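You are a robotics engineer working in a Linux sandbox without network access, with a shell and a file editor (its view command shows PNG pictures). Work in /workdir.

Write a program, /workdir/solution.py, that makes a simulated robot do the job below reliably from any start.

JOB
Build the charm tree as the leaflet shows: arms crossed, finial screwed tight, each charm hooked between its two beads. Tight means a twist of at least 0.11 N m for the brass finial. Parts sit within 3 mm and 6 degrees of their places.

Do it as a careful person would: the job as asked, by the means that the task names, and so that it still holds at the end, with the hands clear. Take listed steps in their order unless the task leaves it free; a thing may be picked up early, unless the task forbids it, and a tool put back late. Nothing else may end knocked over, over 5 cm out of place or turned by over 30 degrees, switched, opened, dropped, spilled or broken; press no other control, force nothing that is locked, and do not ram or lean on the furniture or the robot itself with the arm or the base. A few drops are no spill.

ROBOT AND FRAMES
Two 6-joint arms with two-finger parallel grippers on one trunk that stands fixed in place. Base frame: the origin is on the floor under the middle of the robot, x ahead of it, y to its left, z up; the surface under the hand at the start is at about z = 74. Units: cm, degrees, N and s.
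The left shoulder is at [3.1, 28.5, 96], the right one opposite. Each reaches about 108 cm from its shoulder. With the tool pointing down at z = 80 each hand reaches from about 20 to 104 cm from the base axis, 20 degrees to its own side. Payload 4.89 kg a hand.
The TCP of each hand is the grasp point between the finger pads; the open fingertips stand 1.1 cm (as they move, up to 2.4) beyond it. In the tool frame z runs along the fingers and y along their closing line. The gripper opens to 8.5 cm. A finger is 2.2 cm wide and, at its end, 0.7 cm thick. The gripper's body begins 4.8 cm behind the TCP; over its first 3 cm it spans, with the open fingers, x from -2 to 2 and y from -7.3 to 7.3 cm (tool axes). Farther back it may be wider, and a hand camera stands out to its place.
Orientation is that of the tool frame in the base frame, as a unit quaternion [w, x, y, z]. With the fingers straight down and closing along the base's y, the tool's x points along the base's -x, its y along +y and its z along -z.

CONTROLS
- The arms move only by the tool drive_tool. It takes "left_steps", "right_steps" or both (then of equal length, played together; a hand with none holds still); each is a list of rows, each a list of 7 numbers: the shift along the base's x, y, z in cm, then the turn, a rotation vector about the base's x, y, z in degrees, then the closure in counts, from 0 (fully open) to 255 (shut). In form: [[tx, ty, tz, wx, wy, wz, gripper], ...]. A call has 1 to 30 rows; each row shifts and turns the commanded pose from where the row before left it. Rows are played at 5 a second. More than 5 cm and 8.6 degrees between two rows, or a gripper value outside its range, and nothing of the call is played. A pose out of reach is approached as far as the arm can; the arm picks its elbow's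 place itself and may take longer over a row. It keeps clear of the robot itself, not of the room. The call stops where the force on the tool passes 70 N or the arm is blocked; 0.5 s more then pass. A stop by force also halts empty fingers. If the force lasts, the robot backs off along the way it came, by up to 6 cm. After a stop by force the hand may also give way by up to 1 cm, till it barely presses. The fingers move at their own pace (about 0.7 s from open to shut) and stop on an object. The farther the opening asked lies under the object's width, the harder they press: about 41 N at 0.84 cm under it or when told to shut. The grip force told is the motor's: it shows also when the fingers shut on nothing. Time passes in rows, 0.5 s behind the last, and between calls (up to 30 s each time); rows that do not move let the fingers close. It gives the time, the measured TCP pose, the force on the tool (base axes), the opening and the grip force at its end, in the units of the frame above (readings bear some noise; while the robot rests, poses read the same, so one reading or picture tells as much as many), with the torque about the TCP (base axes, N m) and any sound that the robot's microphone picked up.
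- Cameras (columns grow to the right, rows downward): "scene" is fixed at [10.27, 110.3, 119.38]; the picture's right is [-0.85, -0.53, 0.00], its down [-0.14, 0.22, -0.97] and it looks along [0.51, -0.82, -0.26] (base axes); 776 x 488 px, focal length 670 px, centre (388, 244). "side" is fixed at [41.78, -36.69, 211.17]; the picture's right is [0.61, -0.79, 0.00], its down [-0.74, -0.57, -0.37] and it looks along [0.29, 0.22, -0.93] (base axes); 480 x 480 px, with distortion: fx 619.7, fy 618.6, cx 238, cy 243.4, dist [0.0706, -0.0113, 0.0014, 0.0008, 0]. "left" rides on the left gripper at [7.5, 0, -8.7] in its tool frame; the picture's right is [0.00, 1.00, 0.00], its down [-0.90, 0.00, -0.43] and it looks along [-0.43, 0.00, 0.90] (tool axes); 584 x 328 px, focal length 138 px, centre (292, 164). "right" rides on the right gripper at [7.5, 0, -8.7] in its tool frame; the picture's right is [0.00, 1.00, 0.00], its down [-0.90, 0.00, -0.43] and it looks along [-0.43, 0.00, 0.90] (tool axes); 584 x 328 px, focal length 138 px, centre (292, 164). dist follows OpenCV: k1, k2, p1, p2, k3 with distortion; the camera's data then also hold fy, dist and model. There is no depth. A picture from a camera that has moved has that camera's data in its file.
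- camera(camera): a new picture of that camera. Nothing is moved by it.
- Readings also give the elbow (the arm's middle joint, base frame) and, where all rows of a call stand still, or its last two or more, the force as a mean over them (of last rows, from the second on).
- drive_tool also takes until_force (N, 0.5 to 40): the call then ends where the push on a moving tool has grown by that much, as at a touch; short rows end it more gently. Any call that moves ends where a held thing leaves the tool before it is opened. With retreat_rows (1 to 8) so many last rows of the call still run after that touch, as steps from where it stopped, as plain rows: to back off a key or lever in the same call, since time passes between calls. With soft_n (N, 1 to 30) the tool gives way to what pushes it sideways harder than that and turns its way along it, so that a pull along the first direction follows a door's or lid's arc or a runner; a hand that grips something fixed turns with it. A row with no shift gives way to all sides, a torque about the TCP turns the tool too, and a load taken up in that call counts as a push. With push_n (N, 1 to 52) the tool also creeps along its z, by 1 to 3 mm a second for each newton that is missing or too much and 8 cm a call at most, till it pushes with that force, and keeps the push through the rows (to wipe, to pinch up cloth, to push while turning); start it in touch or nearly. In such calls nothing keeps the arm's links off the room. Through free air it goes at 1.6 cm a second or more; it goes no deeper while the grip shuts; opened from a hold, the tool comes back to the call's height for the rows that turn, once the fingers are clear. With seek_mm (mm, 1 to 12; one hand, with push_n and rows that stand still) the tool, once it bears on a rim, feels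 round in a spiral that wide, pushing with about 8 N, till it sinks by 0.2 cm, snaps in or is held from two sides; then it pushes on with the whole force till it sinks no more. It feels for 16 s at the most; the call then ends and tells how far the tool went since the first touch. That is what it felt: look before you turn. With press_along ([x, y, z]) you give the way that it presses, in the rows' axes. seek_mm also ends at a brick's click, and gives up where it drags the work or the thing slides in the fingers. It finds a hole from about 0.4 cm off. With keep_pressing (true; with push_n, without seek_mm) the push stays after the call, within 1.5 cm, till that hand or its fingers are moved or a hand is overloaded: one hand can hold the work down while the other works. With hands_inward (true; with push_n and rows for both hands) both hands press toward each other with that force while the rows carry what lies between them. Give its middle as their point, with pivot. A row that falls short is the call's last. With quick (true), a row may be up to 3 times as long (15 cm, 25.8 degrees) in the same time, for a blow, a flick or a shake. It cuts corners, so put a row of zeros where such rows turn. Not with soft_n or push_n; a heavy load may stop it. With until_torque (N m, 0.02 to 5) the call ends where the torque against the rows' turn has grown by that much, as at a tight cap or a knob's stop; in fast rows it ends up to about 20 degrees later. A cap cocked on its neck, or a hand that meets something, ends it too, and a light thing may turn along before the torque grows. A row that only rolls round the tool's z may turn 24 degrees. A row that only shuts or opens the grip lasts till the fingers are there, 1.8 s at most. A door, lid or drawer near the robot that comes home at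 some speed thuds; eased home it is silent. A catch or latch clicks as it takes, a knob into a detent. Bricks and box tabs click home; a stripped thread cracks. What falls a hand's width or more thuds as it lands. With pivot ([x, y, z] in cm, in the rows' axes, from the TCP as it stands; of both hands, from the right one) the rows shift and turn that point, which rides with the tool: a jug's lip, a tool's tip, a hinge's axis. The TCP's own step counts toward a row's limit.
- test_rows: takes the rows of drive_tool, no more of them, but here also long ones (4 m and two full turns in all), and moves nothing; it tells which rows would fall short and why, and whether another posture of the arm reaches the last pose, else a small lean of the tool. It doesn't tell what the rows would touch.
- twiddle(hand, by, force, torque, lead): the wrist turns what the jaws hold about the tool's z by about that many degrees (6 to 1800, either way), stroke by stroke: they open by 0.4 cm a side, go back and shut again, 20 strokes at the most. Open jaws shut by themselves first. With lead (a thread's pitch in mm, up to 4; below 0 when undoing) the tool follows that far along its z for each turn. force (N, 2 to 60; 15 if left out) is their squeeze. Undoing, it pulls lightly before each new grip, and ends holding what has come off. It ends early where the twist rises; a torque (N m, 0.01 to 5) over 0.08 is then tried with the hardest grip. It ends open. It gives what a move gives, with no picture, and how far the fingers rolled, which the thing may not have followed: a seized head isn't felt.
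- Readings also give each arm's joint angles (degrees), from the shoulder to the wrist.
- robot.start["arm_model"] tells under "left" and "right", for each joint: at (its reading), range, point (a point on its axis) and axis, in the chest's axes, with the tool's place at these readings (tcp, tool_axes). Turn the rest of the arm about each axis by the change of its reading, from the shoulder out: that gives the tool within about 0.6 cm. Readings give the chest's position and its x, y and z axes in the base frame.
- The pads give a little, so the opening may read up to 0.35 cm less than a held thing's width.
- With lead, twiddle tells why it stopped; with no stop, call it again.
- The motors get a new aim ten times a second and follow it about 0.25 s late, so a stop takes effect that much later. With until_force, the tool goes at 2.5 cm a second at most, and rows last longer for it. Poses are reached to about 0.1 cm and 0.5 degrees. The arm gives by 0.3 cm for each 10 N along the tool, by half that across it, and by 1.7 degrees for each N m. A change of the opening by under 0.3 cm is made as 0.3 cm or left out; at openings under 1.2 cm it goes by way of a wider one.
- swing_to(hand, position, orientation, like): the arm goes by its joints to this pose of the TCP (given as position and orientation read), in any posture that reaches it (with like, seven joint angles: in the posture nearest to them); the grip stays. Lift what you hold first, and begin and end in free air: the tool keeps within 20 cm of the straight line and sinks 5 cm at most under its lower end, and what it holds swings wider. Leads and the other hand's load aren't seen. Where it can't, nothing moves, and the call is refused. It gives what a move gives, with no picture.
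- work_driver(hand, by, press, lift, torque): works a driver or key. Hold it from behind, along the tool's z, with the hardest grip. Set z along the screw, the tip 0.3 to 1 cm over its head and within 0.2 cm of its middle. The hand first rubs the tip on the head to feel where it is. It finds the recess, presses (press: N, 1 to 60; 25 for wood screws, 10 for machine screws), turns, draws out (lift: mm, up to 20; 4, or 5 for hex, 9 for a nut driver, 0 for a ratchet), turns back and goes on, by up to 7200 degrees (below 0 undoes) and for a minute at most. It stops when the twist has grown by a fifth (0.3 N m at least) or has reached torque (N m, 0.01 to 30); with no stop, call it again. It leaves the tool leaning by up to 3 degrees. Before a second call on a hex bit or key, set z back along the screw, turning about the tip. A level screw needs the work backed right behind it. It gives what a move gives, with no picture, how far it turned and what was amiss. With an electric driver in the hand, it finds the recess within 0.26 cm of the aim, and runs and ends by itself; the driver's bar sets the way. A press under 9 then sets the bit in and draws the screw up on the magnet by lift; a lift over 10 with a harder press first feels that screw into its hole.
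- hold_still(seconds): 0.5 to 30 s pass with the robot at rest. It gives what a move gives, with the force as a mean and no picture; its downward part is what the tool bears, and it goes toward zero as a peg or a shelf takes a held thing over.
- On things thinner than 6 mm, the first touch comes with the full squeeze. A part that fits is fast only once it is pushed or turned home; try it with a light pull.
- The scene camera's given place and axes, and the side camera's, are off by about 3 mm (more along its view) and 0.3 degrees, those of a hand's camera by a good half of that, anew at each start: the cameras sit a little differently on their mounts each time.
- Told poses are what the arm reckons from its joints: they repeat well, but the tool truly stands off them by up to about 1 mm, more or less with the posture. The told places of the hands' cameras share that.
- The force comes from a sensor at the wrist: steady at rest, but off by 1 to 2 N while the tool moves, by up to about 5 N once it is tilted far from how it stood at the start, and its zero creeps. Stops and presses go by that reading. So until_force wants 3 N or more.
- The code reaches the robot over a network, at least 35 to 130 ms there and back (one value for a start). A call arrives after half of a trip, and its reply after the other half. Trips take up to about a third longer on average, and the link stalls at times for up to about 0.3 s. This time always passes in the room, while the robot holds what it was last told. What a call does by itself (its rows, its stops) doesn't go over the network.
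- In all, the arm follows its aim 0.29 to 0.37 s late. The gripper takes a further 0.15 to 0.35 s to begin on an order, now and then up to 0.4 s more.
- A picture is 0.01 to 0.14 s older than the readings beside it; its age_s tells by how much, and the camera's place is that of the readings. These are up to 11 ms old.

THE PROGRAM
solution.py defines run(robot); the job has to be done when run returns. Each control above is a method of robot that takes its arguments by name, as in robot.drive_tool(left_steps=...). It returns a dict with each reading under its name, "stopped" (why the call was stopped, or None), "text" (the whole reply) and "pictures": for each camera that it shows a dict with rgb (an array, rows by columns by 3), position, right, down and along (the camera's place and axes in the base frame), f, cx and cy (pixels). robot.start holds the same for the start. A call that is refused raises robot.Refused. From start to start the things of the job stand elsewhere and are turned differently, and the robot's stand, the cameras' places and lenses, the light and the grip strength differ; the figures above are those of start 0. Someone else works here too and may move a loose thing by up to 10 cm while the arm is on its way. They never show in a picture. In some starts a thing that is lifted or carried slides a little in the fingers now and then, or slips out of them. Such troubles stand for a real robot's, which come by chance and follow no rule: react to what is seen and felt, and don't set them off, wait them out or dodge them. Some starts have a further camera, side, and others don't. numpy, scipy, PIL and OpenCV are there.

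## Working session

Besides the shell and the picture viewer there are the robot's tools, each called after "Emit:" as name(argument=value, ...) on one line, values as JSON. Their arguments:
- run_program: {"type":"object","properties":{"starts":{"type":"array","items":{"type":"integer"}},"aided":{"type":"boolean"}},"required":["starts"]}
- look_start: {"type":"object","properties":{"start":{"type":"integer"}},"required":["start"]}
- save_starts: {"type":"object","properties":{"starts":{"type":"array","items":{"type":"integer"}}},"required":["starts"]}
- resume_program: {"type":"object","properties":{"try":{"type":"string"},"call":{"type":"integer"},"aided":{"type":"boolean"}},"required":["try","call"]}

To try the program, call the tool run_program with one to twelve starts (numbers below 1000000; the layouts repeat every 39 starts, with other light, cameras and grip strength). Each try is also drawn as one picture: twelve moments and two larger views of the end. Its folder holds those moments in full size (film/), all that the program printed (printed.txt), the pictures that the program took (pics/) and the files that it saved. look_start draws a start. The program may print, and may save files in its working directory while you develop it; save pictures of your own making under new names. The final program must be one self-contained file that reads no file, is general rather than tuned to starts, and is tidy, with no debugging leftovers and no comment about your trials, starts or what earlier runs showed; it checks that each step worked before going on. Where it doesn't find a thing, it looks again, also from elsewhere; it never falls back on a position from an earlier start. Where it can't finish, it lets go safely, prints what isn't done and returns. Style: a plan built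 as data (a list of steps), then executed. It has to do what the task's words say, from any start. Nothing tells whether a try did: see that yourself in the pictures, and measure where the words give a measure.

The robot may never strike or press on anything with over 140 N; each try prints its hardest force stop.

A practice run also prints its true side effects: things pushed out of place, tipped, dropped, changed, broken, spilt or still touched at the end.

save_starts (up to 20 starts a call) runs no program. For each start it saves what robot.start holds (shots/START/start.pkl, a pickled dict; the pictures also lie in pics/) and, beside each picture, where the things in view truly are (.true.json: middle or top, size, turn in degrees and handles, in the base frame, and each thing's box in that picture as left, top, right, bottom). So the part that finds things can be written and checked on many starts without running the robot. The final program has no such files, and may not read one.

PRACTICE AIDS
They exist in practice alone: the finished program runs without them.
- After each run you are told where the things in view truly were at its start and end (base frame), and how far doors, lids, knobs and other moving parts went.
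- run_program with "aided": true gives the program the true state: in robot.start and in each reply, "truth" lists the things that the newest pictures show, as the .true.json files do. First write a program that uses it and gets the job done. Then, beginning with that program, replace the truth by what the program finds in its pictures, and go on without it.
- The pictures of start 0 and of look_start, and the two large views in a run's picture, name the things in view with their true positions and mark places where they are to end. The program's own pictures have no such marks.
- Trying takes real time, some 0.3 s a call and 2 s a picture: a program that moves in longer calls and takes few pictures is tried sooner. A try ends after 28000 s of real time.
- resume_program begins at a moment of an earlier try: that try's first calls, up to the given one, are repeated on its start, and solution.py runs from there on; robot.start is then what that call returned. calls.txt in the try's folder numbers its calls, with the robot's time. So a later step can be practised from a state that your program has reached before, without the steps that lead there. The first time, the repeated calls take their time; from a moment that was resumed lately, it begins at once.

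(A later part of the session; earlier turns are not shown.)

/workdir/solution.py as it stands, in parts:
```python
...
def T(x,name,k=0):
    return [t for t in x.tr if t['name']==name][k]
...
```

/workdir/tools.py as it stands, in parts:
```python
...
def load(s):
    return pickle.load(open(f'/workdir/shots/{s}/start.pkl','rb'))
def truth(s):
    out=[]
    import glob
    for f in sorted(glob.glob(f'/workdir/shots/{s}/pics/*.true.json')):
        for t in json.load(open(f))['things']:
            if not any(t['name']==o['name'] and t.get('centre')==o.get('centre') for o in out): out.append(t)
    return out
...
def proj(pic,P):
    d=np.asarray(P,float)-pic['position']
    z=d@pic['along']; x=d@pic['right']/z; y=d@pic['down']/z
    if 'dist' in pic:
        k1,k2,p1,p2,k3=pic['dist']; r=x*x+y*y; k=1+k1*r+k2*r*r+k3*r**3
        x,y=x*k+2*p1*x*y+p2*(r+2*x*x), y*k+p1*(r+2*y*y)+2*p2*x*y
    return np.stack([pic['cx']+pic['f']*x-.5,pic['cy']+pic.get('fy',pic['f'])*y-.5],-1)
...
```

```bash
mkdir -p /workdir/src && cd /workdir
cat > src/a_head.py <<'EOF'
"""Build the charm tree: foot, mast, crossed arms with the spacer between them, finial and eight charms.

The parts are found by fitting solid models to the pictures of the two hand cameras. Grips and paths
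are chosen against a model of the arms and of everything seen on the table. PLAN, at the end of the
file, lists the steps; each is checked before the next begins. Units are cm, degrees, N and N m.
"""
from collections import namedtuple
from itertools import product

import cv2
import numpy as np
from numpy.linalg import inv, norm
from scipy.spatial.distance import cdist
from scipy.spatial.transform import Rotation

TABLE = 74.0
HANDS = ('left', 'right')


class Setback(Exception):
    """A step did not go as meant, and has to be begun anew."""


# ---------------------------------------------------------------------------------------------------
# Poses, as 4 x 4 matrices
# ---------------------------------------------------------------------------------------------------

def shift(x=0.0, y=0.0, z=0.0):
    pose = np.eye(4)
    pose[:3, 3] = x, y, z
    return pose


def turn(x=0.0, y=0.0, z=0.0):
    """The turn by a rotation vector."""
    pose = np.eye(4)
    pose[:3, :3] = cv2.Rodrigues(np.radians([x, y, z]))[0]
    return pose


def place(pose, points):
    """Points given in the frame of a pose, in the frame that the pose is given in."""
    return np.asarray(points) @ pose[:3, :3].T + pose[:3, 3]


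def heading(pose):
    return np.degrees(np.arctan2(pose[1, 0], pose[0, 0]))


def angle(a, b):
    return np.degrees(np.arccos(np.clip(np.dot(a, b) / (norm(a) * norm(b)), -1, 1)))


def lean(pose):
    return angle(pose[:3, 2], (0, 0, 1))


def gap(a, b):
    return norm(a[:3, 3] - b[:3, 3])


def step_between(a, b):
    """The shift and the rotation vector, in base axes, that take pose a to pose b."""
    rotation = Rotation.from_matrix(b[:3, :3] @ a[:3, :3].T)
    return np.r_[b[:3, 3] - a[:3, 3], rotation.as_rotvec(degrees=True)]


def stepped(pose, step):
    """The pose after a shift and a turn about its own origin."""
    moved = turn(*step[3:]) @ pose
    moved[:3, 3] = pose[:3, 3] + step[:3]
    return moved


def line(a, b, stride, swing=7.0):
    """Poses on the straight way from a to b, without a, at most a stride and a swing apart."""
    step = step_between(a, b)
    count = int(np.ceil(max(norm(step[:3]) / stride, norm(step[3:]) / swing, 1e-6)))
    return [stepped(a, step * (k + 1) / count) for k in range(count)]


DOWN = turn(y=180)
EOF
cat > src/b_parts.py <<'EOF'


# ---------------------------------------------------------------------------------------------------
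# The parts. Each has its z upward when it stands; its origin is at the middle of its underside,
# a charm's at the middle of its hook's loop, which opens toward x.
# ---------------------------------------------------------------------------------------------------

Solid = namedtuple('Solid', 'colour points flat')
Model = namedtuple('Model', 'solids balls rests turns width grips')
Grip = namedtuple('Grip', 'pose tilt cost')

FINGERTIP = 2.35
GAPS = (5.6, 11.2)


def box(colour, x, y, z, flat=False):
    """A box of half sizes, or of ranges, along each axis."""
    ranges = [(-size, size) if np.isscalar(size) else size for size in (x, y, z)]
    return Solid(colour, np.array(list(product(*ranges)), float), flat)


def lathe(colour, profile, pose=np.eye(4), flat=False, sides=16):
    """A convex solid turned about z from (radius, height) pairs."""
    around = np.arange(sides) * 2 * np.pi / sides
    rings = [np.c_[r * np.cos(around), r * np.sin(around), np.full(sides, z)] for r, z in profile]
    return Solid(colour, place(pose, np.vstack(rings)), flat)


def band(colour, path, thickness, width):
    """A strip bent along a path of (x, z) points, as a list of solids."""
    solids = []
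    for a, b in zip(np.array(path[:-1]), np.array(path[1:])):
        side = np.array([a[1] - b[1], b[0] - a[0]]) * thickness / 2 / norm(b - a)
        corners = [(x, y * width / 2, z) for x, z in (a + side, a - side, b + side, b - side) for y in (-1, 1)]
        solids.append(Solid(colour, np.array(corners), False))
    return solids


def chain(start, end, radius, spacing=None):
    """Balls (x, y, z, radius) in a row, which stand for a shape when room is checked."""
    count = int(np.ceil(norm(np.subtract(end, start)) / (spacing or 1.2 * radius))) + 1
    return np.c_[np.linspace(start, end, count), np.full(count, radius)]


def ring(reach, height, radius, count):
    around = (np.arange(count) + 0.5) * 2 * np.pi / count
    return np.c_[reach * np.cos(around), reach * np.sin(around), np.full(count, height), np.full(count, radius)]


def slab(x, y, height):
    r = height / 2
    return np.vstack([chain((u, r - y, r), (u, y - r, r), r, 2.2) for u in np.linspace(r - x, x - r, int(x) - 1)])


def grips(yaws, tilts, low, inset=0.85, ideal=0):
    """Tool poses on a part's axis, tilted about the closing line; a tilt over 0 brings the camera low.

    The pads reach down to the height low, and their tips lie inset beyond the axis.
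    """
    found = []
    for yaw, tilt in product(yaws, tilts):
        slope = np.radians(abs(tilt))
        height = low + inset * np.cos(slope) + 1.1 * np.sin(slope)
        pose = shift(z=height) @ turn(z=yaw) @ turn(y=-tilt) @ DOWN @ shift(z=inset - FINGERTIP)
        found.append(Grip(pose, tilt, abs(tilt - ideal) / 30))
    return found


def lying(height, rolls):
    return [shift(z=height) @ turn(y=90) @ turn(z=roll) for roll in rolls]


def foot_model():
    solids = [lathe('dark', [(7.2, 0), (7.2, 1.0), (6.2, 1.6)], flat=True, sides=40),
              lathe('gold', [(5.95, 1.61)], flat=True, sides=40),
              lathe('dark', [(5.65, 1.62)], flat=True, sides=40),
              box('dark', 2, 2, (1.6, 3.6), flat=True)]
    balls = np.vstack([ring(6.4, 0.8, 0.85, 32), ring(4.2, 0.7, 0.95, 12), ring(1.4, 2.5, 1.15, 4)])
    square = range(0, 360, 90)
    return Model(solids, balls, [np.eye(4)], square, 4.0, grips(square, (0, 20, -20, 35, -35), 2.0))


def mast_model():
    shaft, post = np.linspace(1.9, 14.4, 5), np.linspace(14.4, 21.05, 3)
    solids = [box('wood', 0.7, 0.7, (0, 1.9)), lathe('gold', [(0.3, 21.05), (0.3, 22.3)], sides=8)]
    solids += [box('red', 1, 1, ends) for ends in zip(shaft, shaft[1:])]
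    solids += [box('wood', 0.5, 0.5, ends) for ends in zip(post, post[1:])]
    balls = np.vstack([chain((0, 0, 1.1), (0, 0, 13.3), 1.15), chain((0, 0, 14.8), (0, 0, 21.7), 0.6)])
    square = range(0, 360, 90)
    holds = [grip for low in (7.5, 10) for grip in grips(square, (50, 60, 70, 80), low, 1.9, 45)]
    holds += grips(square, (90, -90), 8, ideal=45)
    return Model(solids, balls, [shift(z=0.7)] + lying(1.0, (0,)), square, 2.0, holds)


def arm_model():
    solids = [box('dark', 1.3, 1.3, (0, 1.4))]
    beads = [middle + side for middle in GAPS for side in (-0.9, 0.9)]
    for way in (-90, 90):
        axis = shift(z=0.7) @ turn(y=way)
        solids += [lathe('gold', [(0.45, b - 0.45), (0.65, b - 0.15), (0.65, b + 0.15), (0.45, b + 0.45)], axis)
                   for b in beads]
        solids += [lathe('dark', [(0.4, start), (0.4, end - 0.45)], axis)
                   for start, end in zip([1.3] + [b + 0.45 for b in beads], beads)]
    balls = np.vstack([chain((-12, 0, 0.7), (12, 0, 0.7), 0.62, 0.9), ring(0.9, 0.7, 0.7, 4)])
    return Model(solids, balls, [np.eye(4)], (0, 180), 2.6, grips((0, 180), (0, 20, -20, 35, -35), 0.2))


def spacer_model():
    solids = [lathe('red', [(1.0, 0), (1.2, 0.25), (1.2, 3.75), (1.0, 4.0)])]
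    around = range(0, 360, 15)
    holds = grips(around, (0, 20, 35, -20, -35, -50, -60, -70), 1.0, 1.1) + grips(around, (90, -90), 0.9)
    return Model(solids, chain((0, 0, 1.1), (0, 0, 2.9), 1.2), [np.eye(4)] + lying(1.2, (0,)), around, 2.4, holds)


def finial_model():
    solids = [lathe('gold', [(1.3, 0), (1.47, 0.2), (1.47, 1.45), (1.1, 2.1), (0.45, 2.7)]),
              lathe('gold', [(0.45, 2.7), (0.05, 3.4)], sides=8)]
    around = range(0, 360, 15)
    holds = grips(around, (0, 20, 35, -20, -35, -50, -60, -70, 90, -90), 0.25)
    balls = np.array([(0, 0, 1.2, 1.45), (0, 0, 2.8, 0.5)])
    return Model(solids, balls, [np.eye(4)] + lying(1.47, (0,)), around, 2.95, holds)


def charm_model(colour, pouch):
    loop = [(-0.87 * np.cos(a), 0.87 * np.sin(a)) for a in np.linspace(0, np.pi, 6)]
    solids = band('gold', [(0, -3.5), (0, -2.6), (-0.87, -1.15)] + loop + [(0.87, -0.3)], 0.2, 0.7)
    if pouch:
        solids += [lathe(colour, [(0.8, -7.6), (1.6, -7.1), (2.0, -6.1), (1.75, -5.1), (0.7, -3.9)]),
                   lathe(colour, [(0.7, -3.9), (1.05, -3.2)])]
    else:
        up = np.linspace(-1.35, 1.35, 8)
        solids += [lathe(colour, zip(1.9 * np.cos(up), 1.9 * np.sin(up) - 5.5))]
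    balls = np.vstack([[(0, 0, 0, 0.95), (-0.4, 0, -1.7, 0.6), (0, 0, -3.2, 0.9), (0, 0, -5.7, 2.0)],
                       chain((0, 0, -9.4), (0, 0, -8.2), 0.6)])
    holds = grips((90, 270), (0,), -0.55) + grips((90, 270), (10, -10, 20, -20, 30, -30), -0.8)
    return Model(solids, balls, [shift(z=10.4)], (0,), 1.9, holds)


def block_model(x, y, height):
    return Model([box('wood', x, y, (0, height), flat=True)], slab(x, y, height), [np.eye(4)], (0, 180), 0, [])


CHARMS = {'yellow': True, 'red': False, 'green': True, 'blue': False}
MODELS = {'foot': foot_model(), 'mast': mast_model(), 'arm': arm_model(), 'spacer': spacer_model(),
          'finial': finial_model(), 'mast block': block_model(3.5, 3.5, 2.6), 'charm block': block_model(6.5, 13, 3.0),
          **{colour + ' charm': charm_model(colour, pouch) for colour, pouch in CHARMS.items()}}


class Thing:
    """A part or block that has been seen; seat is its pose on the tree once it is built in."""

    def __init__(self, kind, pose):
        self.kind, self.model, self.pose, self.seat = kind, MODELS[kind], pose, None

    def balls(self, pose=None):
        balls = self.model.balls
        return np.c_[place(self.pose if pose is None else pose, balls[:, :3]), balls[:, 3]]
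EOF
cat > src/c_arm.py <<'EOF'


# ---------------------------------------------------------------------------------------------------
# The robot's arms: joints, room, and paths
# ---------------------------------------------------------------------------------------------------

SHOULDER = np.array([6.0, 42.0, 96.0])
UPPER_ARM, FOREARM, SIDESTEP, WRIST, TOOL = 42.5, 39.2, 13.4, 10.0, 24.2
JOINT_LOW = np.array([-100, -80, 12, -55, 18, -168])
JOINT_HIGH = np.array([100, 105, 150, 262, 162, 168])
JOINT_TRAVEL = np.array([1.3, 1.2, 0.8, 0.5, 0.45, 0.2])


def fingertip(width):
    """How far the fingertips stand beyond the TCP at an opening."""
    return np.sqrt(5.715 ** 2 - (width / 2 - 0.51) ** 2) - 3.26


def gripper_boxes(width):
    """The gripper's half toward the tool's y: rows of x, y and z ranges and the room each box needs."""
    tip, face = fingertip(width), width / 2
    return np.array([(-1.1, 1.1, face, face + 0.75, tip - 2.0, tip, 0.0),
                     (-1.35, 1.35, face, face + 1.3, tip - 3.6, tip - 2.0, 0.0),
                     (-2.0, 2.0, face, face + 3.2, -4.85, tip - 3.6, 0.2),
                     (-2.0, 2.0, -1.0, min(face + 4.3, 7.3), -6.3, -4.85, 0.0),
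                     (-2.0, 2.0, -1.0, 7.3, -10.0, -6.3, 0.3),
                     (-5.3, -3.0, -1.0, 2.0, -11.8, -8.0, 0.1),
                     (6.2, 9.9, -1.0, 1.5, -11.8, -8.0, 0.5),
                     (3.0, 7.0, -1.0, 0.7, -14.0, -10.0, 0.5)])


class Arm:
    """One arm. Its six joints are reckoned as the left arm's; the right arm is its mirror image."""

    def __init__(self, hand):
        self.mirror = np.diag([1.0, 1.0 if hand == 'left' else -1.0, 1.0, 1.0])

    def joints(self, poses):
        """The joint angles for each tool pose; a row of NaN where it is out of reach."""
        poses = self.mirror @ np.reshape(poses, (-1, 4, 4)) @ self.mirror
        x, z = poses[:, :3, 0], poses[:, :3, 2]
        centre = poses[:, :3, 3] - TOOL * z - SHOULDER
        with np.errstate(invalid='ignore', divide='ignore'):
            swing = np.arctan2(centre[:, 1], centre[:, 0]) + np.arcsin(SIDESTEP / norm(centre[:, :2], axis=1))
            ahead, aside = self.plane(swing)
            bend = np.arccos(-(z * aside).sum(1))
            link = np.cross(z, aside) / np.sin(bend)[:, None]
            pitch = np.arctan2((link * ahead).sum(1), link[:, 2])
            out, up = (centre * ahead).sum(1) - WRIST * np.sin(pitch), centre[:, 2] - WRIST * np.cos(pitch)
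            elbow = np.arccos((out ** 2 + up ** 2 - UPPER_ARM ** 2 - FOREARM ** 2) / (2 * UPPER_ARM * FOREARM))
            lift = np.arctan2(out, up) - np.arctan2(FOREARM * np.sin(elbow), UPPER_ARM + FOREARM * np.cos(elbow))
            roll = np.arctan2((x * np.cross(z, link)).sum(1), -(x * link).sum(1))
            angles = np.degrees(np.c_[-swing, lift, elbow, lift + elbow - pitch + np.pi / 2, bend, roll])
            angles[:, 3] = (angles[:, 3] + 80) % 360 - 80
            angles[~((angles >= JOINT_LOW) & (angles <= JOINT_HIGH)).all(1)] = np.nan
        return angles

    @staticmethod
    def plane(swing):
        zero = np.zeros_like(swing)
        return np.c_[np.cos(swing), np.sin(swing), zero], np.c_[-np.sin(swing), np.cos(swing), zero]

    def shape(self, angles):
        """For each row of joint angles, the tool pose and balls that cover the links, shoulder first."""
        swing, lift, elbow, wrist, bend, roll = np.radians(np.reshape(angles, (-1, 6))).T
        ahead, aside = self.plane(-swing)

        def way(pitch):
            return ahead * np.sin(pitch)[:, None] + np.outer(np.cos(pitch), (0, 0, 1))

        pitch = lift + elbow - wrist + np.pi / 2
        link = way(pitch)
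        z = way(pitch + np.pi / 2) * np.sin(bend)[:, None] - aside * np.cos(bend)[:, None]
        x = np.cross(z, link) * np.sin(roll)[:, None] - link * np.cos(roll)[:, None]
        knee = SHOULDER + UPPER_ARM * way(lift)
        first = knee + FOREARM * way(lift + elbow)
        second = first - SIDESTEP * aside
        centre = second + WRIST * link
        poses = np.tile(np.eye(4), (len(z), 1, 1))
        poses[:, :3] = np.stack([x, np.cross(z, x), z, centre + TOOL * z], axis=2)
        links = [(SHOULDER - SIDESTEP * aside, knee - SIDESTEP * aside, 6.5, 6), (knee, first, 5.5, 8),
                 (first + 2 * aside, second, 5.0, 4), (second - 2 * link, centre + 2 * link, 5.0, 4),
                 (centre - 2 * z, centre + (TOOL - 12.5) * z, 4.2, 5)]
        balls = np.stack([np.c_[a + (b - a) * share, np.full(len(z), radius)]
                          for a, b, radius, count in links for share in np.linspace(0, 1, count)], axis=1)
        return self.mirror @ poses @ self.mirror, balls @ self.mirror

    def balls(self, pose):
        """The whole arm with its gripper, as something for the other arm to keep clear of."""
        tool = np.array([(0, 0, -2, 7.0), (0, 0, -8, 8.5), (8, 0, -10, 4.5)])
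        links = np.nan_to_num(self.shape(self.joints(pose))[1][0])
        return np.vstack([links + (0, 0, 0, 2.0), np.c_[place(pose, tool[:, :3]), tool[:, 3]]])

    def room(self, angles, width, obstacles, edge, load=None):
        """The spare room at each row of joint angles; under 0, something would be touched.

        The table begins at x = edge. A load is given as balls in the tool's frame.
        """
        poses, links = self.shape(angles)
        boxes = gripper_boxes(width)
        low, high, need = boxes[:, 0:6:2], boxes[:, 1:6:2], boxes[:, 6]
        corners = np.array([list(product(b[0:2], (-b[3], b[3]), b[4:6])) for b in boxes])
        heights = np.einsum('nk,bck->nbc', poses[:, 2, :3], corners).min(2) + poses[:, 2, 3:] - TABLE
        spare = np.minimum((heights[:, 2:] - 1.0).min(1), 12 * heights[:, :2].min(1))
        beside = np.maximum(edge - links[..., 0], 0)
        spare = np.minimum(spare, (np.hypot(beside, np.maximum(links[..., 2] - TABLE, 0)) - links[..., 3]).min(1) - 1.5)
        for k, (pose, link) in enumerate(zip(poses, links)):
            local = (np.vstack([obstacles, link[:14]])[:, :3] - pose[:3, 3]) @ pose[:3, :3]
            radii = np.r_[obstacles[:, 3], link[:14, 3] + 1.5]
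            near = norm(local - (0, 0, -6), axis=1) < radii + 15
            if near.any():
                points = local[near, None]
                points[..., 1] = abs(points[..., 1])
                outside = norm(np.maximum(np.maximum(low - points, points - high), 0), axis=2)
                spare[k] = min(spare[k], (outside - radii[near, None] - need).min())
            spare[k] = min(spare[k], apart(link[6:], obstacles) - 1.0)
            if load is not None:
                carried = np.c_[place(pose, load[:, :3]), load[:, 3]]
                spare[k] = min(spare[k], apart(carried, obstacles), 1.0 + (carried[:, 2] - carried[:, 3]).min() - TABLE)
        return spare

    def route(self, start, goal, width, obstacles, edge, load=None):
        """Tool poses of a short, clear way from start to goal; a load stays over the table where it can."""
        ends = self.joints([start, goal])
        if np.isnan(ends).any():
            return None
        at_ends = np.minimum(self.room(ends, width, obstacles, edge, load), 2.0)
        best, best_cost = None, np.inf
        for corners in sorted(self.detours(start, goal, ends), key=travel):
            if travel(corners) >= best_cost:
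                break
            angles = np.vstack([np.linspace(a, b, int(travel([a, b]) / 1.2) + 2) for a, b in zip(corners, corners[1:])])
            poses = self.shape(angles)[0]
            need = np.minimum(2.0, np.min([spare - 0.25 + 0.15 * norm(poses[:, :3, 3] - end[:3, 3], axis=1)
                                           for spare, end in zip(at_ends, (start, goal))], axis=0))
            if all((self.room(angles[part], width, obstacles, edge, load) >= need[part]).all()
                   for part in (np.s_[2::5], np.s_[:])):
                overhang = 0 if load is None else max(0, edge + 6 - poses[:, 0, 3].min())
                if travel(corners) + 8 * overhang < best_cost:
                    best, best_cost = poses, travel(corners) + 8 * overhang
        return best

    def detours(self, start, goal, ends):
        """Ways between two postures, as lists of joint angles: straight, raised, and drawn in."""
        yield ends
        middle = self.shape(ends.mean(0))[0][0]
        for height, pull in product(range(82, 126, 4), (0, 6, 14, -6)):
            poses = [shift(-pull, 0, max(0, height - pose[2, 3])) @ pose for pose in (start, middle, goal)]
            stops = self.joints(poses)
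            for chosen in ([0], [1], [2], [0, 2], [0, 1, 2]):
                if not np.isnan(stops[chosen]).any():
                    yield np.vstack([ends[0], stops[chosen], ends[1]])


def apart(a, b):
    """The least distance between two sets of balls."""
    return (cdist(a[:, :3], b[:, :3]) - a[:, 3:] - b[:, 3]).min()


def travel(corners):
    """Roughly the length of a way through rows of joint angles."""
    return norm(np.diff(corners, axis=0) * JOINT_TRAVEL, axis=1).sum()


ARMS = {hand: Arm(hand) for hand in HANDS}
EOF
cat > build.py <<'EOF'
import sys,glob,os
mode=sys.argv[1] if len(sys.argv)>1 else 'final'
files=[f for f in sorted(glob.glob('/workdir/src/[a-y]_*.py'))]
def text(extra=()): return ''.join(open(f).read() for f in files+[f'/workdir/src/{e}.py' for e in extra])
if __name__=='__main__':
    open('/workdir/solution.py','w').write(text(sys.argv[1:] if mode!='final' else ()))
EOF
cat > lib.py <<'EOF'
import glob as _g
for _f in sorted(_g.glob('/workdir/src/[a-y]_*.py')): exec(compile(open(_f).read(),_f,'exec'))
EOF
python3 - <<'EOF'
import sys; sys.path.insert(0,'/workdir')
from lib import *
import tools
for s in (0,5,9):
  d=tools.load(s)
  for h in HANDS:
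    q=d[h+'_orientation']; T=np.eye(4); T[:3,:3]=Rotation.from_quat(q,scalar_first=True).as_matrix(); T[:3,3]=d[h+'_position']
    j=ARMS[h].joints(T); print(j.round(1),d[h+'_joint angles'], abs(ARMS[h].shape(j)[0][0]-T).max())
rng=np.random.default_rng(0)
q=rng.uniform(JOINT_LOW,JOINT_HIGH,(1000,6)); P=ARMS['right'].shape(q)[0]; q2=ARMS['right'].joints(P); print((abs(q2-q).max(1)<1e-5).mean())
print([round(fingertip(w),2) for w in (0,1.9,3,4,8.52)])
for k,m in MODELS.items(): print(k,len(m.solids),len(m.balls),len(m.grips))
EOF
```

```text
[[12.1 19.4 80.6 99.9 90.  12.2]] [12.1, 19.4, 0.0, 80.6, 100.0, 90.0, 12.2] 1.4210854715202004e-14
[[-10.7   5.7  91.7  97.4  90.1 -10.8]] [-10.8, 5.6, 0.0, 91.8, 97.4, 90.1, -10.8] 4.263256414560601e-14
[[ 2.9 17.8 80.9 98.9 90.   2.9]] [3.0, 17.9, 0.0, 80.9, 98.8, 90.0, 3.0] 2.842170943040401e-14
[[ -7.   18.6  82.3 100.9  90.1  -7.1]] [-7.0, 18.6, 0.0, 82.4, 100.9, 90.1, -7.1] 2.842170943040401e-14
[[  4.   17.9  83.6 101.5  90.    4. ]] [4.0, 17.9, 0.0, 83.6, 101.4, 90.0, 4.0] 1.4210854715202004e-14
[[15.1  6.1 92.7 98.8 90.  15.1]] [15.1, 6.1, 0.0, 92.7, 98.8, 90.0, 15.0] 1.4210854715202004e-14
0.775
[np.float64(2.43), np.float64(2.44), np.float64(2.37), np.float64(2.26), np.float64(1.05)]
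foot 4 48 20
mast 8 21 40
arm 17 32 10
spacer 1 3 240
finial 2 2 240
mast block 1 6 0
charm block 1 60 0
yellow charm 11 7 14
red charm 10 7 14
green charm 11 7 14
blue charm 10 7 14
```

```bash
cd /workdir && cat > src/d_bench.py <<'EOF'


# ---------------------------------------------------------------------------------------------------
# The bench: what stands where, and the choice of grips and of the tree's site
# ---------------------------------------------------------------------------------------------------

Transfer = namedtuple('Transfer', 'cost hand thing grip goal')

OPEN_TO_TAKE, OPEN_TO_LEAVE = 2.0, 1.2
BACK_OFF, LIFT = 6.0, 4.0


def strain(hand, poses, width, obstacles, edge, load=None):
    """How awkward a short run of tool poses is: 0 when easy, infinite when it cannot be done."""
    angles = ARMS[hand].joints(poses)
    if np.isnan(angles).any() or abs(np.diff(angles, axis=0)).max(initial=0) > 45:
        return np.inf
    spare = ARMS[hand].room(angles, width, obstacles, edge, load).min()
    if spare < 0:
        return np.inf
    margin = np.minimum(angles - JOINT_LOW, JOINT_HIGH - angles).min(0)
    return 1.5 * max(0, 1 - spare) + np.maximum(0, 1 - margin / 18).sum()


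def way_in(pose):
    return [pose @ shift(z=-back) for back in (BACK_OFF, BACK_OFF / 2, 0)]


class Bench:
    """The things seen on the table, and the x of its near edge."""

    def __init__(self, things=(), edge=0.0):
        self.things, self.edge = list(things), edge

    def all(self, kind):
        return [thing for thing in self.things if thing.kind == kind]

    def loose(self, kind):
        return [thing for thing in self.all(kind) if thing.seat is None]

    def tree(self):
        return [thing for thing in self.things if thing.seat is not None]

    def balls(self, without=()):
        return np.vstack([thing.balls() for thing in self.things if thing not in without] + [(0, 0, 0, 0)])

    def copy(self):
        things = [Thing(thing.kind, thing.pose) for thing in self.things]
        for thing, source in zip(things, self.things):
            thing.seat = source.seat
        return Bench(things, self.edge)

    def taking(self, hand, thing, grip):
        pose = thing.pose @ grip
        return strain(hand, way_in(pose) + [shift(z=LIFT) @ pose], thing.model.width + OPEN_TO_TAKE,
                      self.balls(), self.edge)

    def leaving(self, hand, thing, grip, goal, way):
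        """The strain of bringing a thing along a way of offsets to a goal, letting go and backing off."""
        poses = [goal @ offset @ grip for offset in way]
        others = self.balls([thing])
        cost = strain(hand, poses[:-1], thing.model.width, others, self.edge)
        if cost < np.inf:
            cost = max(cost, strain(hand, way_in(poses[-1]), thing.model.width + OPEN_TO_LEAVE,
                                    np.vstack([others, thing.balls(goal @ way[-1])]), self.edge))
            loose = self.balls([thing] + self.tree())
            if min(apart(thing.balls(goal @ offset), loose) for offset in way) < 0.4:
                return np.inf
        return cost

    def transfer(self, things, goals, way, hands=HANDS, grip=None):
        """The easiest way to bring one of the things to one of the goals, given as (pose, cost).

        With a grip, the thing is in the hand already.
        """
        options = []
        for hand, thing in product(hands, things):
            holds = thing.model.grips if grip is None else [Grip(grip, 0, 0)]
            starts = ARMS[hand].joints([thing.pose @ hold.pose for hold in holds])
            ends = ARMS[hand].joints([goal @ way[0] @ hold.pose for hold in holds for goal, _ in goals])
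            ends = ends.reshape(len(holds), len(goals), 6)
            costs = (norm((ends - starts[:, None]) * JOINT_TRAVEL, axis=2) + 0.15 * abs(ends[..., 5])) / 100
            costs += np.add.outer([hold.cost for hold in holds], [cost for _, cost in goals])
            options += [(costs[i, k], hand, thing, i, holds[i].pose, goals[k][0])
                        for i, k in np.argwhere(np.isfinite(costs))]
        best, taking = Transfer(np.inf, None, None, None, None), {}
        for cost, hand, thing, index, hold, goal in sorted(options, key=lambda option: option[0]):
            if cost >= best.cost:
                break
            if (hand, thing, index) not in taking:
                taking[hand, thing, index] = self.taking(hand, thing, hold) if grip is None else 0
            cost += taking[hand, thing, index]
            if cost < best.cost:
                cost += self.leaving(hand, thing, hold, goal, way)
                if cost < best.cost:
                    best = Transfer(cost, hand, thing, hold, goal)
        return best
EOF
cat > dev.py <<'EOF'
from lib import *
import tools
KINDS={'round black foot':'foot','red mast':'mast','beaded arm':'arm','red spacer':'spacer','brass finial':'finial','mast block':'mast block','charm block':'charm block','yellow pouch charm':'yellow charm','red ball charm':'red charm','green pouch charm':'green charm','blue ball charm':'blue charm'}
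def true_thing(t):
    k=KINDS[t['name']]; c=t['centre']; z=c[2]-t['size'][2]/2
    if k.endswith('charm'): z+=10.0
    return Thing(k,shift(c[0],c[1],z)@turn(z=t['yaw']))
def true_bench(s,edge):
    return Bench([true_thing(t) for t in tools.truth(s) if t['name'] in KINDS],edge)
EOF
python3 - <<'EOF'
import sys; sys.path.insert(0,'/workdir')
from dev import *
import json
E={}
for s in range(39):
    d=tools.load(s); out=[]
    b=true_bench(s,0)
    for c in ('left','right','side'):
        p=d['pictures'][c]
        xs=np.arange(50,76,.25); P=np.array([[ (x,y,74) for x in xs] for y in np.arange(-40,45,2.)])
        m=tools.proj(p,P).astype(np.float32); im=cv2.remap(p['rgb'],m[...,0],m[...,1],1).astype(float)
        g=np.median(im[...,2]-im[...,0]*.6,0); out.append(xs[np.argmax(np.diff(g))])
    print(s,len(b.things),out,end=' | ')
    E[s]=float(min((59,64,69),key=lambda e:min(abs(e-o) for o in out[:2])+.1*abs(e-np.median(out))))
print(E); json.dump(E,open('edges.json','w'))
EOF
```

```text
0 16 [np.float64(58.75), np.float64(58.75), np.float64(58.5)] | 1 14 [np.float64(62.75), np.float64(62.75), np.float64(64.0)] | 2 16 [np.float64(58.5), np.float64(58.75), np.float64(59.0)] | 3 15 [np.float64(57.75), np.float64(58.25), np.float64(58.5)] | 4 15 [np.float64(63.75), np.float64(63.75), np.float64(64.25)] | 5 16 [np.float64(58.75), np.float64(59.25), np.float64(58.75)] | 6 16 [np.float64(59.0), np.float64(58.75), np.float64(59.25)] | 7 16 [np.float64(58.75), np.float64(58.75), np.float64(58.75)] | 8 16 [np.float64(58.75), np.float64(59.0), np.float64(58.5)] | 9 16 [np.float64(63.25), np.float64(63.0), np.float64(64.25)] | 10 15 [np.float64(66.5), np.float64(68.5), np.float64(68.75)] | 11 15 [np.float64(58.25), np.float64(58.0), np.float64(59.25)] | 12 15 [np.float64(58.25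), np.float64(58.0), np.float64(58.75)] | 13 15 [np.float64(62.5), np.float64(62.75), np.float64(63.75)] | 14 16 [np.float64(63.75), np.float64(62.75), np.float64(63.5)] | 15 16 [np.float64(58.5), np.float64(58.0), np.float64(59.0)] | 16 16 [np.float64(58.75), np.float64(58.75), np.float64(59.0)] | 17 15 [np.float64(58.25), np.float64(58.5), np.float64(58.5)] | 18 15 [np.float64(58.0), np.float64(58.5), np.float64(59.0)] | 19 16 [np.float64(58.5), np.float64(58.5), np.float64(58.75)] | 20 15 [np.float64(58.25), np.float64(58.0), np.float64(59.0)] | 21 16 [np.float64(63.75), np.float64(63.5), np.float64(64.0)] | 22 15 [np.float64(58.75), np.float64(58.5), np.float64(59.0)] | 23 15 [np.float64(58.25), np.float64(58.25), np.float64(58.75)] | 24 14 [np.float64(62.75), np.float64(62.75), np.float64(64.0)] | 25 15 [np.float64(58.75), np.float64(58.75), np.float64(59.25)] | 26 15 [np.float64(58.0), np.float64(58.75), np.float64(58.75)] | 27 16 [np.float64(58.5), np.float64(58.0), np.float64(58.25)] | 28 15 [np.float64(63.0), np.float64(63.0), np.float64(64.0)] | 29 15 [np.float64(58.0), np.float64(57.75), np.float64(58.5)] | 30 16 [np.float64(58.75), np.float64(58.25), np.float64(58.75)] | 31 15 [np.float64(62.75), np.float64(63.5), np.float64(63.5)] | 32 16 [np.float64(58.5), np.float64(59.0), np.float64(58.75)] | 33 15 [np.float64(58.5), np.float64(58.75), np.float64(58.5)] | 34 15 [np.float64(58.0), np.float64(58.5), np.float64(58.5)] | 35 15 [np.float64(57.75), np.float64(57.75), np.float64(58.5)] | 36 16 [np.float64(59.0), np.float64(58.75), np.float64(58.5)] | 37 16 [np.float64(58.0), np.float64(58.75), np.float64(58.5)] | 38 16 [np.float64(58.25), np.float64(58.0), np.float64(58.75)] | {0: 59.0, 1: 64.0, 2: 59.0, 3: 59.0, 4: 64.0, 5: 59.0, 6: 59.0, 7: 59.0, 8: 59.0, 9: 64.0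, 10: 69.0, 11: 59.0, 12: 59.0, 13: 64.0, 14: 64.0, 15: 59.0, 16: 59.0, 17: 59.0, 18: 59.0, 19: 59.0, 20: 59.0, 21: 64.0, 22: 59.0, 23: 59.0, 24: 64.0, 25: 59.0, 26: 59.0, 27: 59.0, 28: 64.0, 29: 59.0, 30: 59.0, 31: 64.0, 32: 59.0, 33: 59.0, 34: 59.0, 35: 59.0, 36: 59.0, 37: 59.0, 38: 59.0}
```

```bash
cd /workdir && cat >> dev.py <<'EOF'
import json
EDGES={int(k):v for k,v in json.load(open('/workdir/edges.json')).items()}
def layout(s):
    b=true_bench(s%39,EDGES[s%39])
    if not b.all('mast block'): b.things.append(Thing('mast block',shift(z=-.7)@b.all('mast')[0].pose))
    if not b.all('charm block'):
        c=[t for t in b.things if t.kind.endswith('charm')]; p=np.mean([t.pose[:3,3] for t in c],0)
        b.things.append(Thing('charm block',shift(p[0],p[1],74)@turn(z=heading(c[0].pose))))
    return b
EOF
cat > src/y_plan.py <<'EOF'


Step = namedtuple('Step', 'name kind seat way')


def sinking(*heights):
    return [shift(z=height) for height in heights]


HOOKING = [shift(-4, 0, 2.25), shift(-0.8, 0, 2.25), shift(-0.3, 0, 1.85), shift(0, 0, 1.25), shift(0, 0, 0.08)]
LOWER, UPPER = shift(z=16.1), shift(z=21.5) @ turn(z=90)

PLAN = [Step('mast', 'mast', shift(z=1.7), sinking(3.2, 1.9, 0)),
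        Step('lower arm', 'arm', LOWER, sinking(9.0, 7.0, 0.8)),
        Step('spacer', 'spacer', shift(z=17.5), sinking(7.6, 5.3, 0)),
        Step('upper arm', 'arm', UPPER, sinking(3.6, 1.3, 0)),
        Step('finial', 'finial', shift(z=22.9), sinking(2.2, 1.1, 0.6))]
for colour, arm, reach, way in (('yellow', LOWER, 5.6, 90), ('red', LOWER, 11.2, 90), ('green', UPPER, 5.6, -90), ('blue', UPPER, 11.2, -90)):
    PLAN += [Step(colour, colour + ' charm', arm @ shift(side * reach, 0, 0.33) @ turn(z=way), HOOKING) for side in (1, -1)]


def goals(step, site):
    if step.kind.endswith('charm'):
        return [(site @ step.seat, 0), (site @ step.seat @ turn(z=180), 0.7)]
    return [(site @ step.seat @ turn(z=yaw), 0) for yaw in MODELS[step.kind].turns]


def rehearse(bench, site, limit=np.inf, log=None):
    bench = bench.copy()
    foot = bench.all('foot')[0]
    foot.pose, foot.seat = site, np.eye(4)
    total = 0
    for step in PLAN:
        best = bench.transfer(bench.loose(step.kind), goals(step, site), step.way)
        total += best.cost
        if log is not None: log.append((step.name, best))
        if total >= limit:
            return np.inf
        best.thing.pose, best.thing.seat = best.goal, step.seat
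    return total
EOF
python3 - <<'EOF'
import sys,time; sys.path.insert(0,'/workdir')
from dev import *
for s in range(39):
    b=layout(s)
    if len(b.things)!=16: print(s,[t.kind for t in b.things])
def desc(t):
    if t.hand is None: return 'NONE'
    R=t.grip; tilt=angle(R[:3,2],(0,0,-1))*(1 if R[2,0]<0 else -1)
    return f'{t.hand[0]}{tilt:.0f}:{t.cost:.1f}'
for s,site in ((16,shift(70,1,74)@turn(z=-45)),(0,shift(70,1,74)@turn(z=-45)),(10,shift(78,1,74)@turn(z=-45)),(1,shift(73,1,74)@turn(z=-45)),(13,shift(73,1,74)@turn(z=-45))):
    log=[];t=time.time(); c=rehearse(layout(s),site,log=log); print(s,round(c,1),round(time.time()-t,1),[n[:3]+' '+desc(b) for n,b in log])
EOF
```

```text
16 19.4 2.4 ['mas l50:1.5', 'low l0:1.6', 'spa l0:1.1', 'upp l0:1.3', 'fin l0:1.0', 'yel r0:1.9', 'yel r-10:2.0', 'red r0:1.5', 'red r0:1.5', 'gre r0:1.4', 'gre r0:1.3', 'blu r10:1.9', 'blu r0:1.3']
0 22.1 1.9 ['mas l50:1.7', 'low l0:1.6', 'spa l0:0.9', 'upp l0:1.3', 'fin l20:2.2', 'yel r0:1.9', 'yel r20:3.1', 'red r0:1.5', 'red r-10:2.3', 'gre r0:1.4', 'gre r0:1.2', 'blu r10:1.9', 'blu r0:1.3']
10 23.1 1.9 ['mas l50:1.9', 'low l0:1.6', 'spa l0:1.3', 'upp l0:1.3', 'fin l20:1.7', 'yel r0:1.9', 'yel r-10:2.1', 'red r0:1.9', 'red r10:2.9', 'gre r10:1.8', 'gre r0:1.3', 'blu r20:2.1', 'blu r0:1.4']
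1 23.8 1.2 ['mas l60:2.4', 'low l0:1.5', 'spa l-20:1.7', 'upp l0:1.3', 'fin l-20:1.7', 'yel r0:1.9', 'yel r10:2.3', 'red r0:1.5', 'red r10:2.7', 'gre r0:1.7', 'gre r0:1.4', 'blu r10:2.1', 'blu r0:1.4']
13 25.1 1.3 ['mas l50:1.9', 'low l0:1.5', 'spa l-50:4.2', 'upp l0:1.2', 'fin l0:1.3', 'yel r0:1.9', 'yel r10:2.3', 'red r0:1.5', 'red r10:2.8', 'gre r0:1.7', 'gre r0:1.3', 'blu r10:2.1', 'blu r0:1.4']
```

```bash
cd /workdir && cat > study.py <<'EOF'
import sys,time
from dev import *
def desc(t):
    if t.hand is None: return 'NONE'
    R=t.grip; tilt=angle(R[:3,2],(0,0,-1))*(1 if R[2,0]<0 else -1)
    return f'{t.hand[0]}{tilt:.0f}:{t.cost:.1f}'
def choose(b):
    foot=b.all('foot')[0]; others=b.balls([foot])
    spots=[]
    for x,y in product(np.arange(b.edge+9.5,b.edge+32,1.5),np.arange(-14,26,1.5)):
        room=(norm(others[:,:2]-(x,y),axis=1)-others[:,3]).min()-7.2
        if room>1.0: spots.append((np.hypot(max(x-66,0),0.7*y)/4+2*max(0,1-room/5),x,y,room))
    chosen=[]
    for c,x,y,room in sorted(spots):
        if all(np.hypot(x-u,y-v)>4 for _,u,v,_ in chosen): chosen.append((c,x,y,room))
    res=[]
    for c,x,y,room in chosen[:3]:
        for yaw in (45,135,0,90):
            log=[]; site=shift(x,y,74)@turn(z=yaw)
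            res.append((rehearse(b,site,log=log)+2*max(0,1-room/5),x,y,yaw,room,log))
    return res
for s in range(int(sys.argv[1]),39,2):
    b=layout(s); t=time.time(); res=choose(b); r=min(res,key=lambda r:r[0])
    print(s,b.edge,np.round(r[:5],1),' '.join(desc(t) for n,t in r[5]),[round(float(r[0])) if r[0]<99 else '-' for r in res],flush=True)
EOF
export OMP_NUM_THREADS=1 OPENBLAS_NUM_THREADS=1; python3 study.py 0 > v/s0.txt & python3 study.py 1 > v/s1.txt; wait; cat v/s0.txt v/s1.txt | sort -n
```

```text
0 59.0 [22.4 68.5  4.   0.   3.3] l50:1.6 l0:1.6 l0:0.9 l0:1.2 l20:2.3 l-10:1.9 r-10:2.3 l0:1.4 r0:1.9 r0:1.4 r-20:2.2 r0:1.6 r0:1.4 [25, '-', 24, '-', 24, 23, 22, 24, 25, 24, 26, '-']
1 64.0 [ 23.6  73.5  -8.  135.    5.6] l60:2.3 l0:1.6 l20:1.7 r0:1.2 l20:1.7 r0:1.8 r-10:1.8 r0:1.4 r10:2.7 r0:1.5 r0:1.8 r0:1.5 r10:2.5 [26, 24, 26, 26, 25, 26, 27, 27, 27, 26, 28, 27]
2 59.0 [21.1 68.5 -2.  45.   3.7] l50:1.6 l0:1.6 l0:1.0 l0:1.2 l0:1.0 l-20:2.3 r-10:2.4 l0:1.5 r0:1.9 r0:1.5 r0:1.5 r0:1.6 r0:1.5 [21, 22, 23, 24, 24, 24, 24, '-', 22, 24, 25, 24]
3 59.0 [ 22.8  73.   -0.5 135.    6.5] l50:2.0 l0:1.6 l20:2.0 l0:1.3 l0:1.0 r0:1.8 r-10:1.9 r0:1.5 r0:1.5 r0:1.8 r0:2.1 r0:1.7 r10:2.6 [25, 23, 23, 25, 24, 24, 24, 24, 23, 23, 25, 25]
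4 64.0 [ 24.5  73.5  -0.5 135.    8.4] l50:2.5 l0:1.6 l-20:1.8 l0:1.4 l0:1.0 r0:1.8 r-10:1.9 r0:1.5 r10:2.7 r0:1.8 r0:2.2 r0:1.7 r10:2.6 [25, 24, 25, 27, 25, 26, 25, 26, '-', 27, 29, '-']
5 59.0 [22.4 68.5 -0.5 45.   7.1] l50:1.5 l0:1.6 l0:1.0 l0:1.2 l-35:2.4 l-20:2.6 r-10:2.4 l0:1.5 r0:2.0 r0:1.5 r0:1.5 r0:1.6 r0:1.5 [22, 23, 23, 23, '-', '-', 23, '-', 23, 24, 23, 24]
6 59.0 [22.5 68.5 10.   0.   9.4] l50:1.8 l0:1.6 l35:2.7 l0:1.3 l0:1.0 l-10:1.8 r-10:2.1 l0:1.3 l-20:2.4 r0:1.6 r0:1.5 r10:1.9 r0:1.3 ['-', 27, 24, 25, 25, 26, 22, 25, '-', '-', '-', '-']
7 59.0 [21.6 68.5 11.5 45.   5.2] l50:1.6 l0:1.6 l0:1.1 l0:1.7 l0:1.0 l10:2.3 r0:2.2 l0:1.6 r-10:2.4 r0:1.5 r0:1.5 r0:1.6 r0:1.5 [22, 23, 24, 24, 22, 24, 23, 24, 23, 24, 25, 28]
8 59.0 [24.5 73.   5.5 45.   5. ] l50:1.7 l0:1.5 l0:1.1 l0:1.3 l-20:1.8 l10:2.2 r0:3.7 l0:1.5 r-10:2.7 r0:1.5 r10:2.1 r0:1.6 r0:1.7 [25, 26, 27, 26, 24, 25, 28, 26, 26, 27, 26, 26]
9 64.0 [ inf 87.   8.5 45.   5. ] l50:1.4 l20:1.9 l20:1.6 l20:1.8 l20:1.9 l10:3.4 r-10:2.4 l-20:3.9 r10:2.5 l20:3.0 l30:3.2 l0:1.6 NONE ['-', '-', '-', '-', '-', '-', '-', '-', '-', '-', '-', '-']
10 69.0 [ 26.6  78.5  -2.  135.    6.4] l50:1.9 l0:1.7 l0:1.5 l20:1.9 l20:1.6 r0:1.8 r10:2.4 r0:1.6 r-20:3.5 r0:1.7 r10:2.5 r0:1.7 r20:2.8 [27, 27, 27, 28, 28, 27, 30, 27, '-', '-', 30, 28]
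11 59.0 [ 21.5  68.5  -5.  135.    8.7] l50:1.7 l0:1.6 l0:1.1 l0:1.4 l20:1.8 r0:1.8 r-10:1.9 r0:1.5 r0:1.3 r0:1.7 r0:2.0 r0:1.6 r0:2.1 [23, 23, 22, 23, 22, 21, 23, 24, 24, 24, 22, 24]
12 59.0 [24.1 68.5  8.5 45.   2.5] l50:1.8 l0:1.6 l-20:1.6 l0:1.7 l0:0.9 l-20:2.4 r0:2.4 l0:1.5 r10:2.8 r0:1.5 r0:1.5 r0:1.6 r0:1.9 [25, 26, 25, '-', '-', '-', '-', '-', 24, 25, 25, 25]
13 64.0 [ 25.9  73.5  -5.  135.   10. ] l50:1.9 l0:1.6 l-50:4.2 l0:1.4 l0:1.2 r0:1.8 r-10:1.8 r0:1.5 r10:2.7 r0:1.7 r0:1.9 r0:1.6 r10:2.6 [27, 27, 27, 28, 27, 26, 28, 27, 29, 27, '-', 28]
14 64.0 [25.2 73.5 11.5  0.  10.2] l50:1.7 l0:1.6 l-20:1.8 l0:1.3 l20:2.2 l-10:1.9 r0:2.4 l0:1.7 r10:2.6 r20:2.3 r-10:2.6 l0:1.7 r0:1.5 ['-', 27, 27, 28, '-', '-', 25, 27, '-', '-', 27, '-']
15 59.0 [21.1 68.5  4.   0.   5.4] l50:1.6 l0:1.5 l-20:1.8 l0:1.2 l0:1.0 r0:2.3 r0:2.1 r0:2.1 r0:1.7 r0:1.5 r0:1.4 r0:1.6 r0:1.4 [22, 22, 21, 21, 23, 22, 21, 23, 23, 23, 22, 22]
16 59.0 [21.1 68.5 -0.5 45.   7.6] l50:1.5 l0:1.6 l0:1.2 l0:1.3 l0:1.0 r-10:2.5 r-10:2.4 l0:1.5 r0:2.0 r0:1.5 r0:1.5 r0:1.6 r0:1.5 [21, 22, 21, 22, 22, 22, 23, 23, 21, 22, 22, 22]
17 59.0 [21.2 71.5 -3.5 45.   5.2] l50:1.8 l0:1.7 l0:1.0 l0:1.3 l0:0.9 r0:2.5 r-10:2.3 l0:1.5 r0:1.8 r0:1.5 r0:1.8 r0:1.6 r0:1.5 [21, 21, 22, 24, 21, 22, 23, 24, 23, 23, 22, 23]
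18 59.0 [24.3 68.5 10.  45.   4.4] l50:1.8 l0:1.6 l0:1.1 l0:1.2 l-20:1.8 l10:2.1 r0:2.3 l0:1.5 r-10:2.5 r0:1.5 r30:3.4 r0:1.6 r0:1.5 [24, 25, 27, '-', '-', '-', 29, '-', '-', '-', 28, '-']
19 59.0 [22.7 68.5 10.  45.   5.8] l50:1.8 l0:1.6 l-20:1.9 l0:1.2 l0:1.1 l10:2.1 r0:2.2 l0:1.5 r-10:2.4 r0:1.5 r20:2.4 r0:1.6 r0:1.5 [23, 23, 25, '-', 25, 26, 27, '-', '-', '-', 28, '-']
20 59.0 [ 20.6  68.5  -5.  135.    6. ] l50:1.6 l0:1.6 l0:1.2 l0:1.4 l0:1.0 r0:1.8 r-10:1.8 r0:1.4 r0:1.3 r0:1.7 r0:2.0 r0:1.6 r0:2.1 [22, 22, 22, 22, 23, 23, 21, 23, 21, 21, 23, 23]
21 64.0 [26.4 73.5  8.5  0.   8.2] l50:1.7 l0:1.5 l-35:2.3 l0:1.3 l35:2.7 l-10:2.5 r-10:2.2 l0:1.6 r10:2.7 r10:1.9 r-10:2.6 r20:2.2 r0:1.4 ['-', '-', 30, 28, 28, '-', 26, 28, '-', '-', 32, '-']
22 59.0 [20.8 68.5  1.  45.   5.3] l50:1.7 l0:1.7 l0:1.0 l0:1.2 l0:1.2 l20:2.3 r0:2.0 l0:1.5 r0:2.0 r0:1.5 r0:1.5 r0:1.6 r0:1.5 [21, 21, 22, '-', 21, 22, 24, 23, 21, 23, 24, 23]
23 59.0 [23.5 73.   7.  45.   6.1] l50:1.7 l0:1.7 l0:1.0 l0:1.3 l-20:1.9 l10:2.2 r0:2.3 l0:1.5 r-10:2.5 r0:1.5 r10:2.4 r0:1.6 r0:2.0 [24, 24, 24, 24, 23, 25, 25, 27, 29, '-', 29, 27]
24 64.0 [ inf 73.5 -0.5 45.   5.4] NONE ['-', '-', '-', '-', '-', '-', '-', '-', '-', '-', '-', '-']
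25 59.0 [21.3 68.5  4.   0.   4.4] l50:2.0 l0:1.5 l0:1.2 l0:1.3 l0:1.1 r0:2.3 r-10:2.3 l0:1.5 r0:2.1 r0:1.4 r0:1.4 r0:1.6 r0:1.4 [22, 22, 22, 24, 22, 22, 21, 23, 23, 24, 24, '-']
26 59.0 [ 21.8  68.5  -9.5 135.    4.6] l50:1.7 l0:1.6 l0:1.0 l0:1.3 l0:1.6 r0:1.9 r-10:1.9 r0:1.5 r-10:1.9 r0:1.6 r0:2.1 r0:1.5 r0:1.9 [22, 22, 24, 23, 23, 23, 23, '-', 23, 25, 26, 26]
27 59.0 [24.9 68.5 -0.5  0.   2.5] l50:1.7 l0:1.6 l0:1.0 l0:1.4 l0:1.0 l-10:1.9 r0:2.4 r0:1.9 r20:2.8 r0:1.4 r-30:4.3 r0:1.4 r0:1.3 ['-', '-', 25, '-', 25, 27, '-', '-', 25, '-', 27, '-']
28 64.0 [29.6 76.5 -2.   0.   1.1] l50:1.7 l0:1.7 r0:0.9 l0:1.5 l20:1.7 r10:2.7 r0:2.2 r-20:3.8 r20:2.9 r0:1.4 r20:4.3 r10:1.9 r0:1.4 ['-', '-', 30, '-', '-', '-', 31, '-', '-', '-', '-', '-']
29 59.0 [23.8 79.   7.  90.   5.1] l50:1.7 l0:1.7 l-20:1.8 l0:1.3 l0:0.9 l0:1.9 r-10:1.8 l0:1.4 r0:1.3 r0:1.7 l10:2.5 r0:1.5 l30:4.3 ['-', '-', 25, 24, '-', '-', '-', '-', 24, '-', '-', 25]
30 59.0 [ 21.9  73.   -2.  135.    5. ] l50:1.7 l0:1.6 l0:1.0 l0:1.4 l0:1.1 r0:1.8 r-10:1.9 r0:1.5 r0:1.7 r0:1.8 r0:2.3 r0:1.6 r10:2.5 [23, 23, 24, 24, 22, 22, 25, 26, 25, 24, 24, 26]
31 64.0 [ 22.8  73.5  -5.  135.   10.5] l50:1.8 l0:1.6 l0:1.0 l0:1.4 l35:2.5 r0:1.8 r-10:1.9 r0:1.5 r0:1.6 r0:1.7 r0:2.0 r0:1.6 r10:2.5 [24, 24, 25, 25, 23, 23, 24, 24, 25, 25, 24, 27]
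32 59.0 [21.4 68.5  5.5 90.   2. ] l50:1.6 l0:1.6 l0:1.2 l0:1.2 l0:1.0 r0:1.9 r10:1.8 r-10:2.0 r0:1.4 r0:1.4 r0:1.5 r0:1.6 r10:2.0 ['-', 22, 24, 21, 22, 24, '-', '-', 23, '-', 26, '-']
33 59.0 [21.3 68.5  4.   0.  10.6] l50:1.9 l0:1.6 l0:1.2 l0:1.3 l-20:1.8 r0:2.3 r0:1.9 l0:1.8 r0:1.9 r0:1.4 r0:1.3 r0:1.6 r0:1.4 [22, 22, 22, 21, 23, 22, 21, 23, 24, '-', 24, '-']
34 59.0 [22.1 68.5  8.5 45.   9.8] l50:1.9 l0:1.6 l0:1.2 l0:1.3 l0:1.0 l-10:2.2 r0:2.4 l0:1.5 r10:2.7 r0:1.5 r0:1.5 r0:1.6 r0:1.6 [24, 24, 24, '-', 22, 23, 24, 23, '-', '-', 28, '-']
35 59.0 [ 21.9  68.5  -3.5 135.    3.9] l50:1.8 l0:1.6 l0:1.0 l0:1.3 l0:1.0 r0:1.9 r-10:2.7 r0:1.5 r0:1.3 r0:1.8 r0:1.8 r0:1.5 r0:2.2 [24, 22, 22, 23, '-', 23, 25, '-', '-', '-', '-', 25]
36 59.0 [ 21.2  74.5  -3.5 135.    5.2] l50:1.6 r0:1.5 l0:1.1 l0:1.3 l0:1.0 r0:1.8 r-10:1.9 r0:1.5 r0:1.6 r0:1.7 r0:2.1 r0:1.6 r10:2.6 [23, 22, 24, '-', 21, 21, 23, 23, 23, 24, 24, 24]
37 59.0 [22.4 71.5  2.5 45.   5.2] l50:1.5 r0:1.5 l0:1.0 l0:1.2 l-20:1.8 r0:2.6 r0:2.4 l0:1.5 r0:2.7 r0:1.5 r0:1.5 r0:1.6 r0:1.5 [24, 24, 25, 25, 22, 23, 25, 27, 24, 25, 26, 25]
38 59.0 [22.8 68.5  4.   0.   7.6] l50:1.5 l0:1.6 l-35:2.5 l0:1.3 l20:2.1 r0:2.3 r0:2.1 l0:1.8 r0:1.9 r0:1.5 r0:1.4 r0:1.6 r0:1.4 [24, 24, 24, 23, 24, 24, 23, 25, 24, 25, 25, '-']
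```

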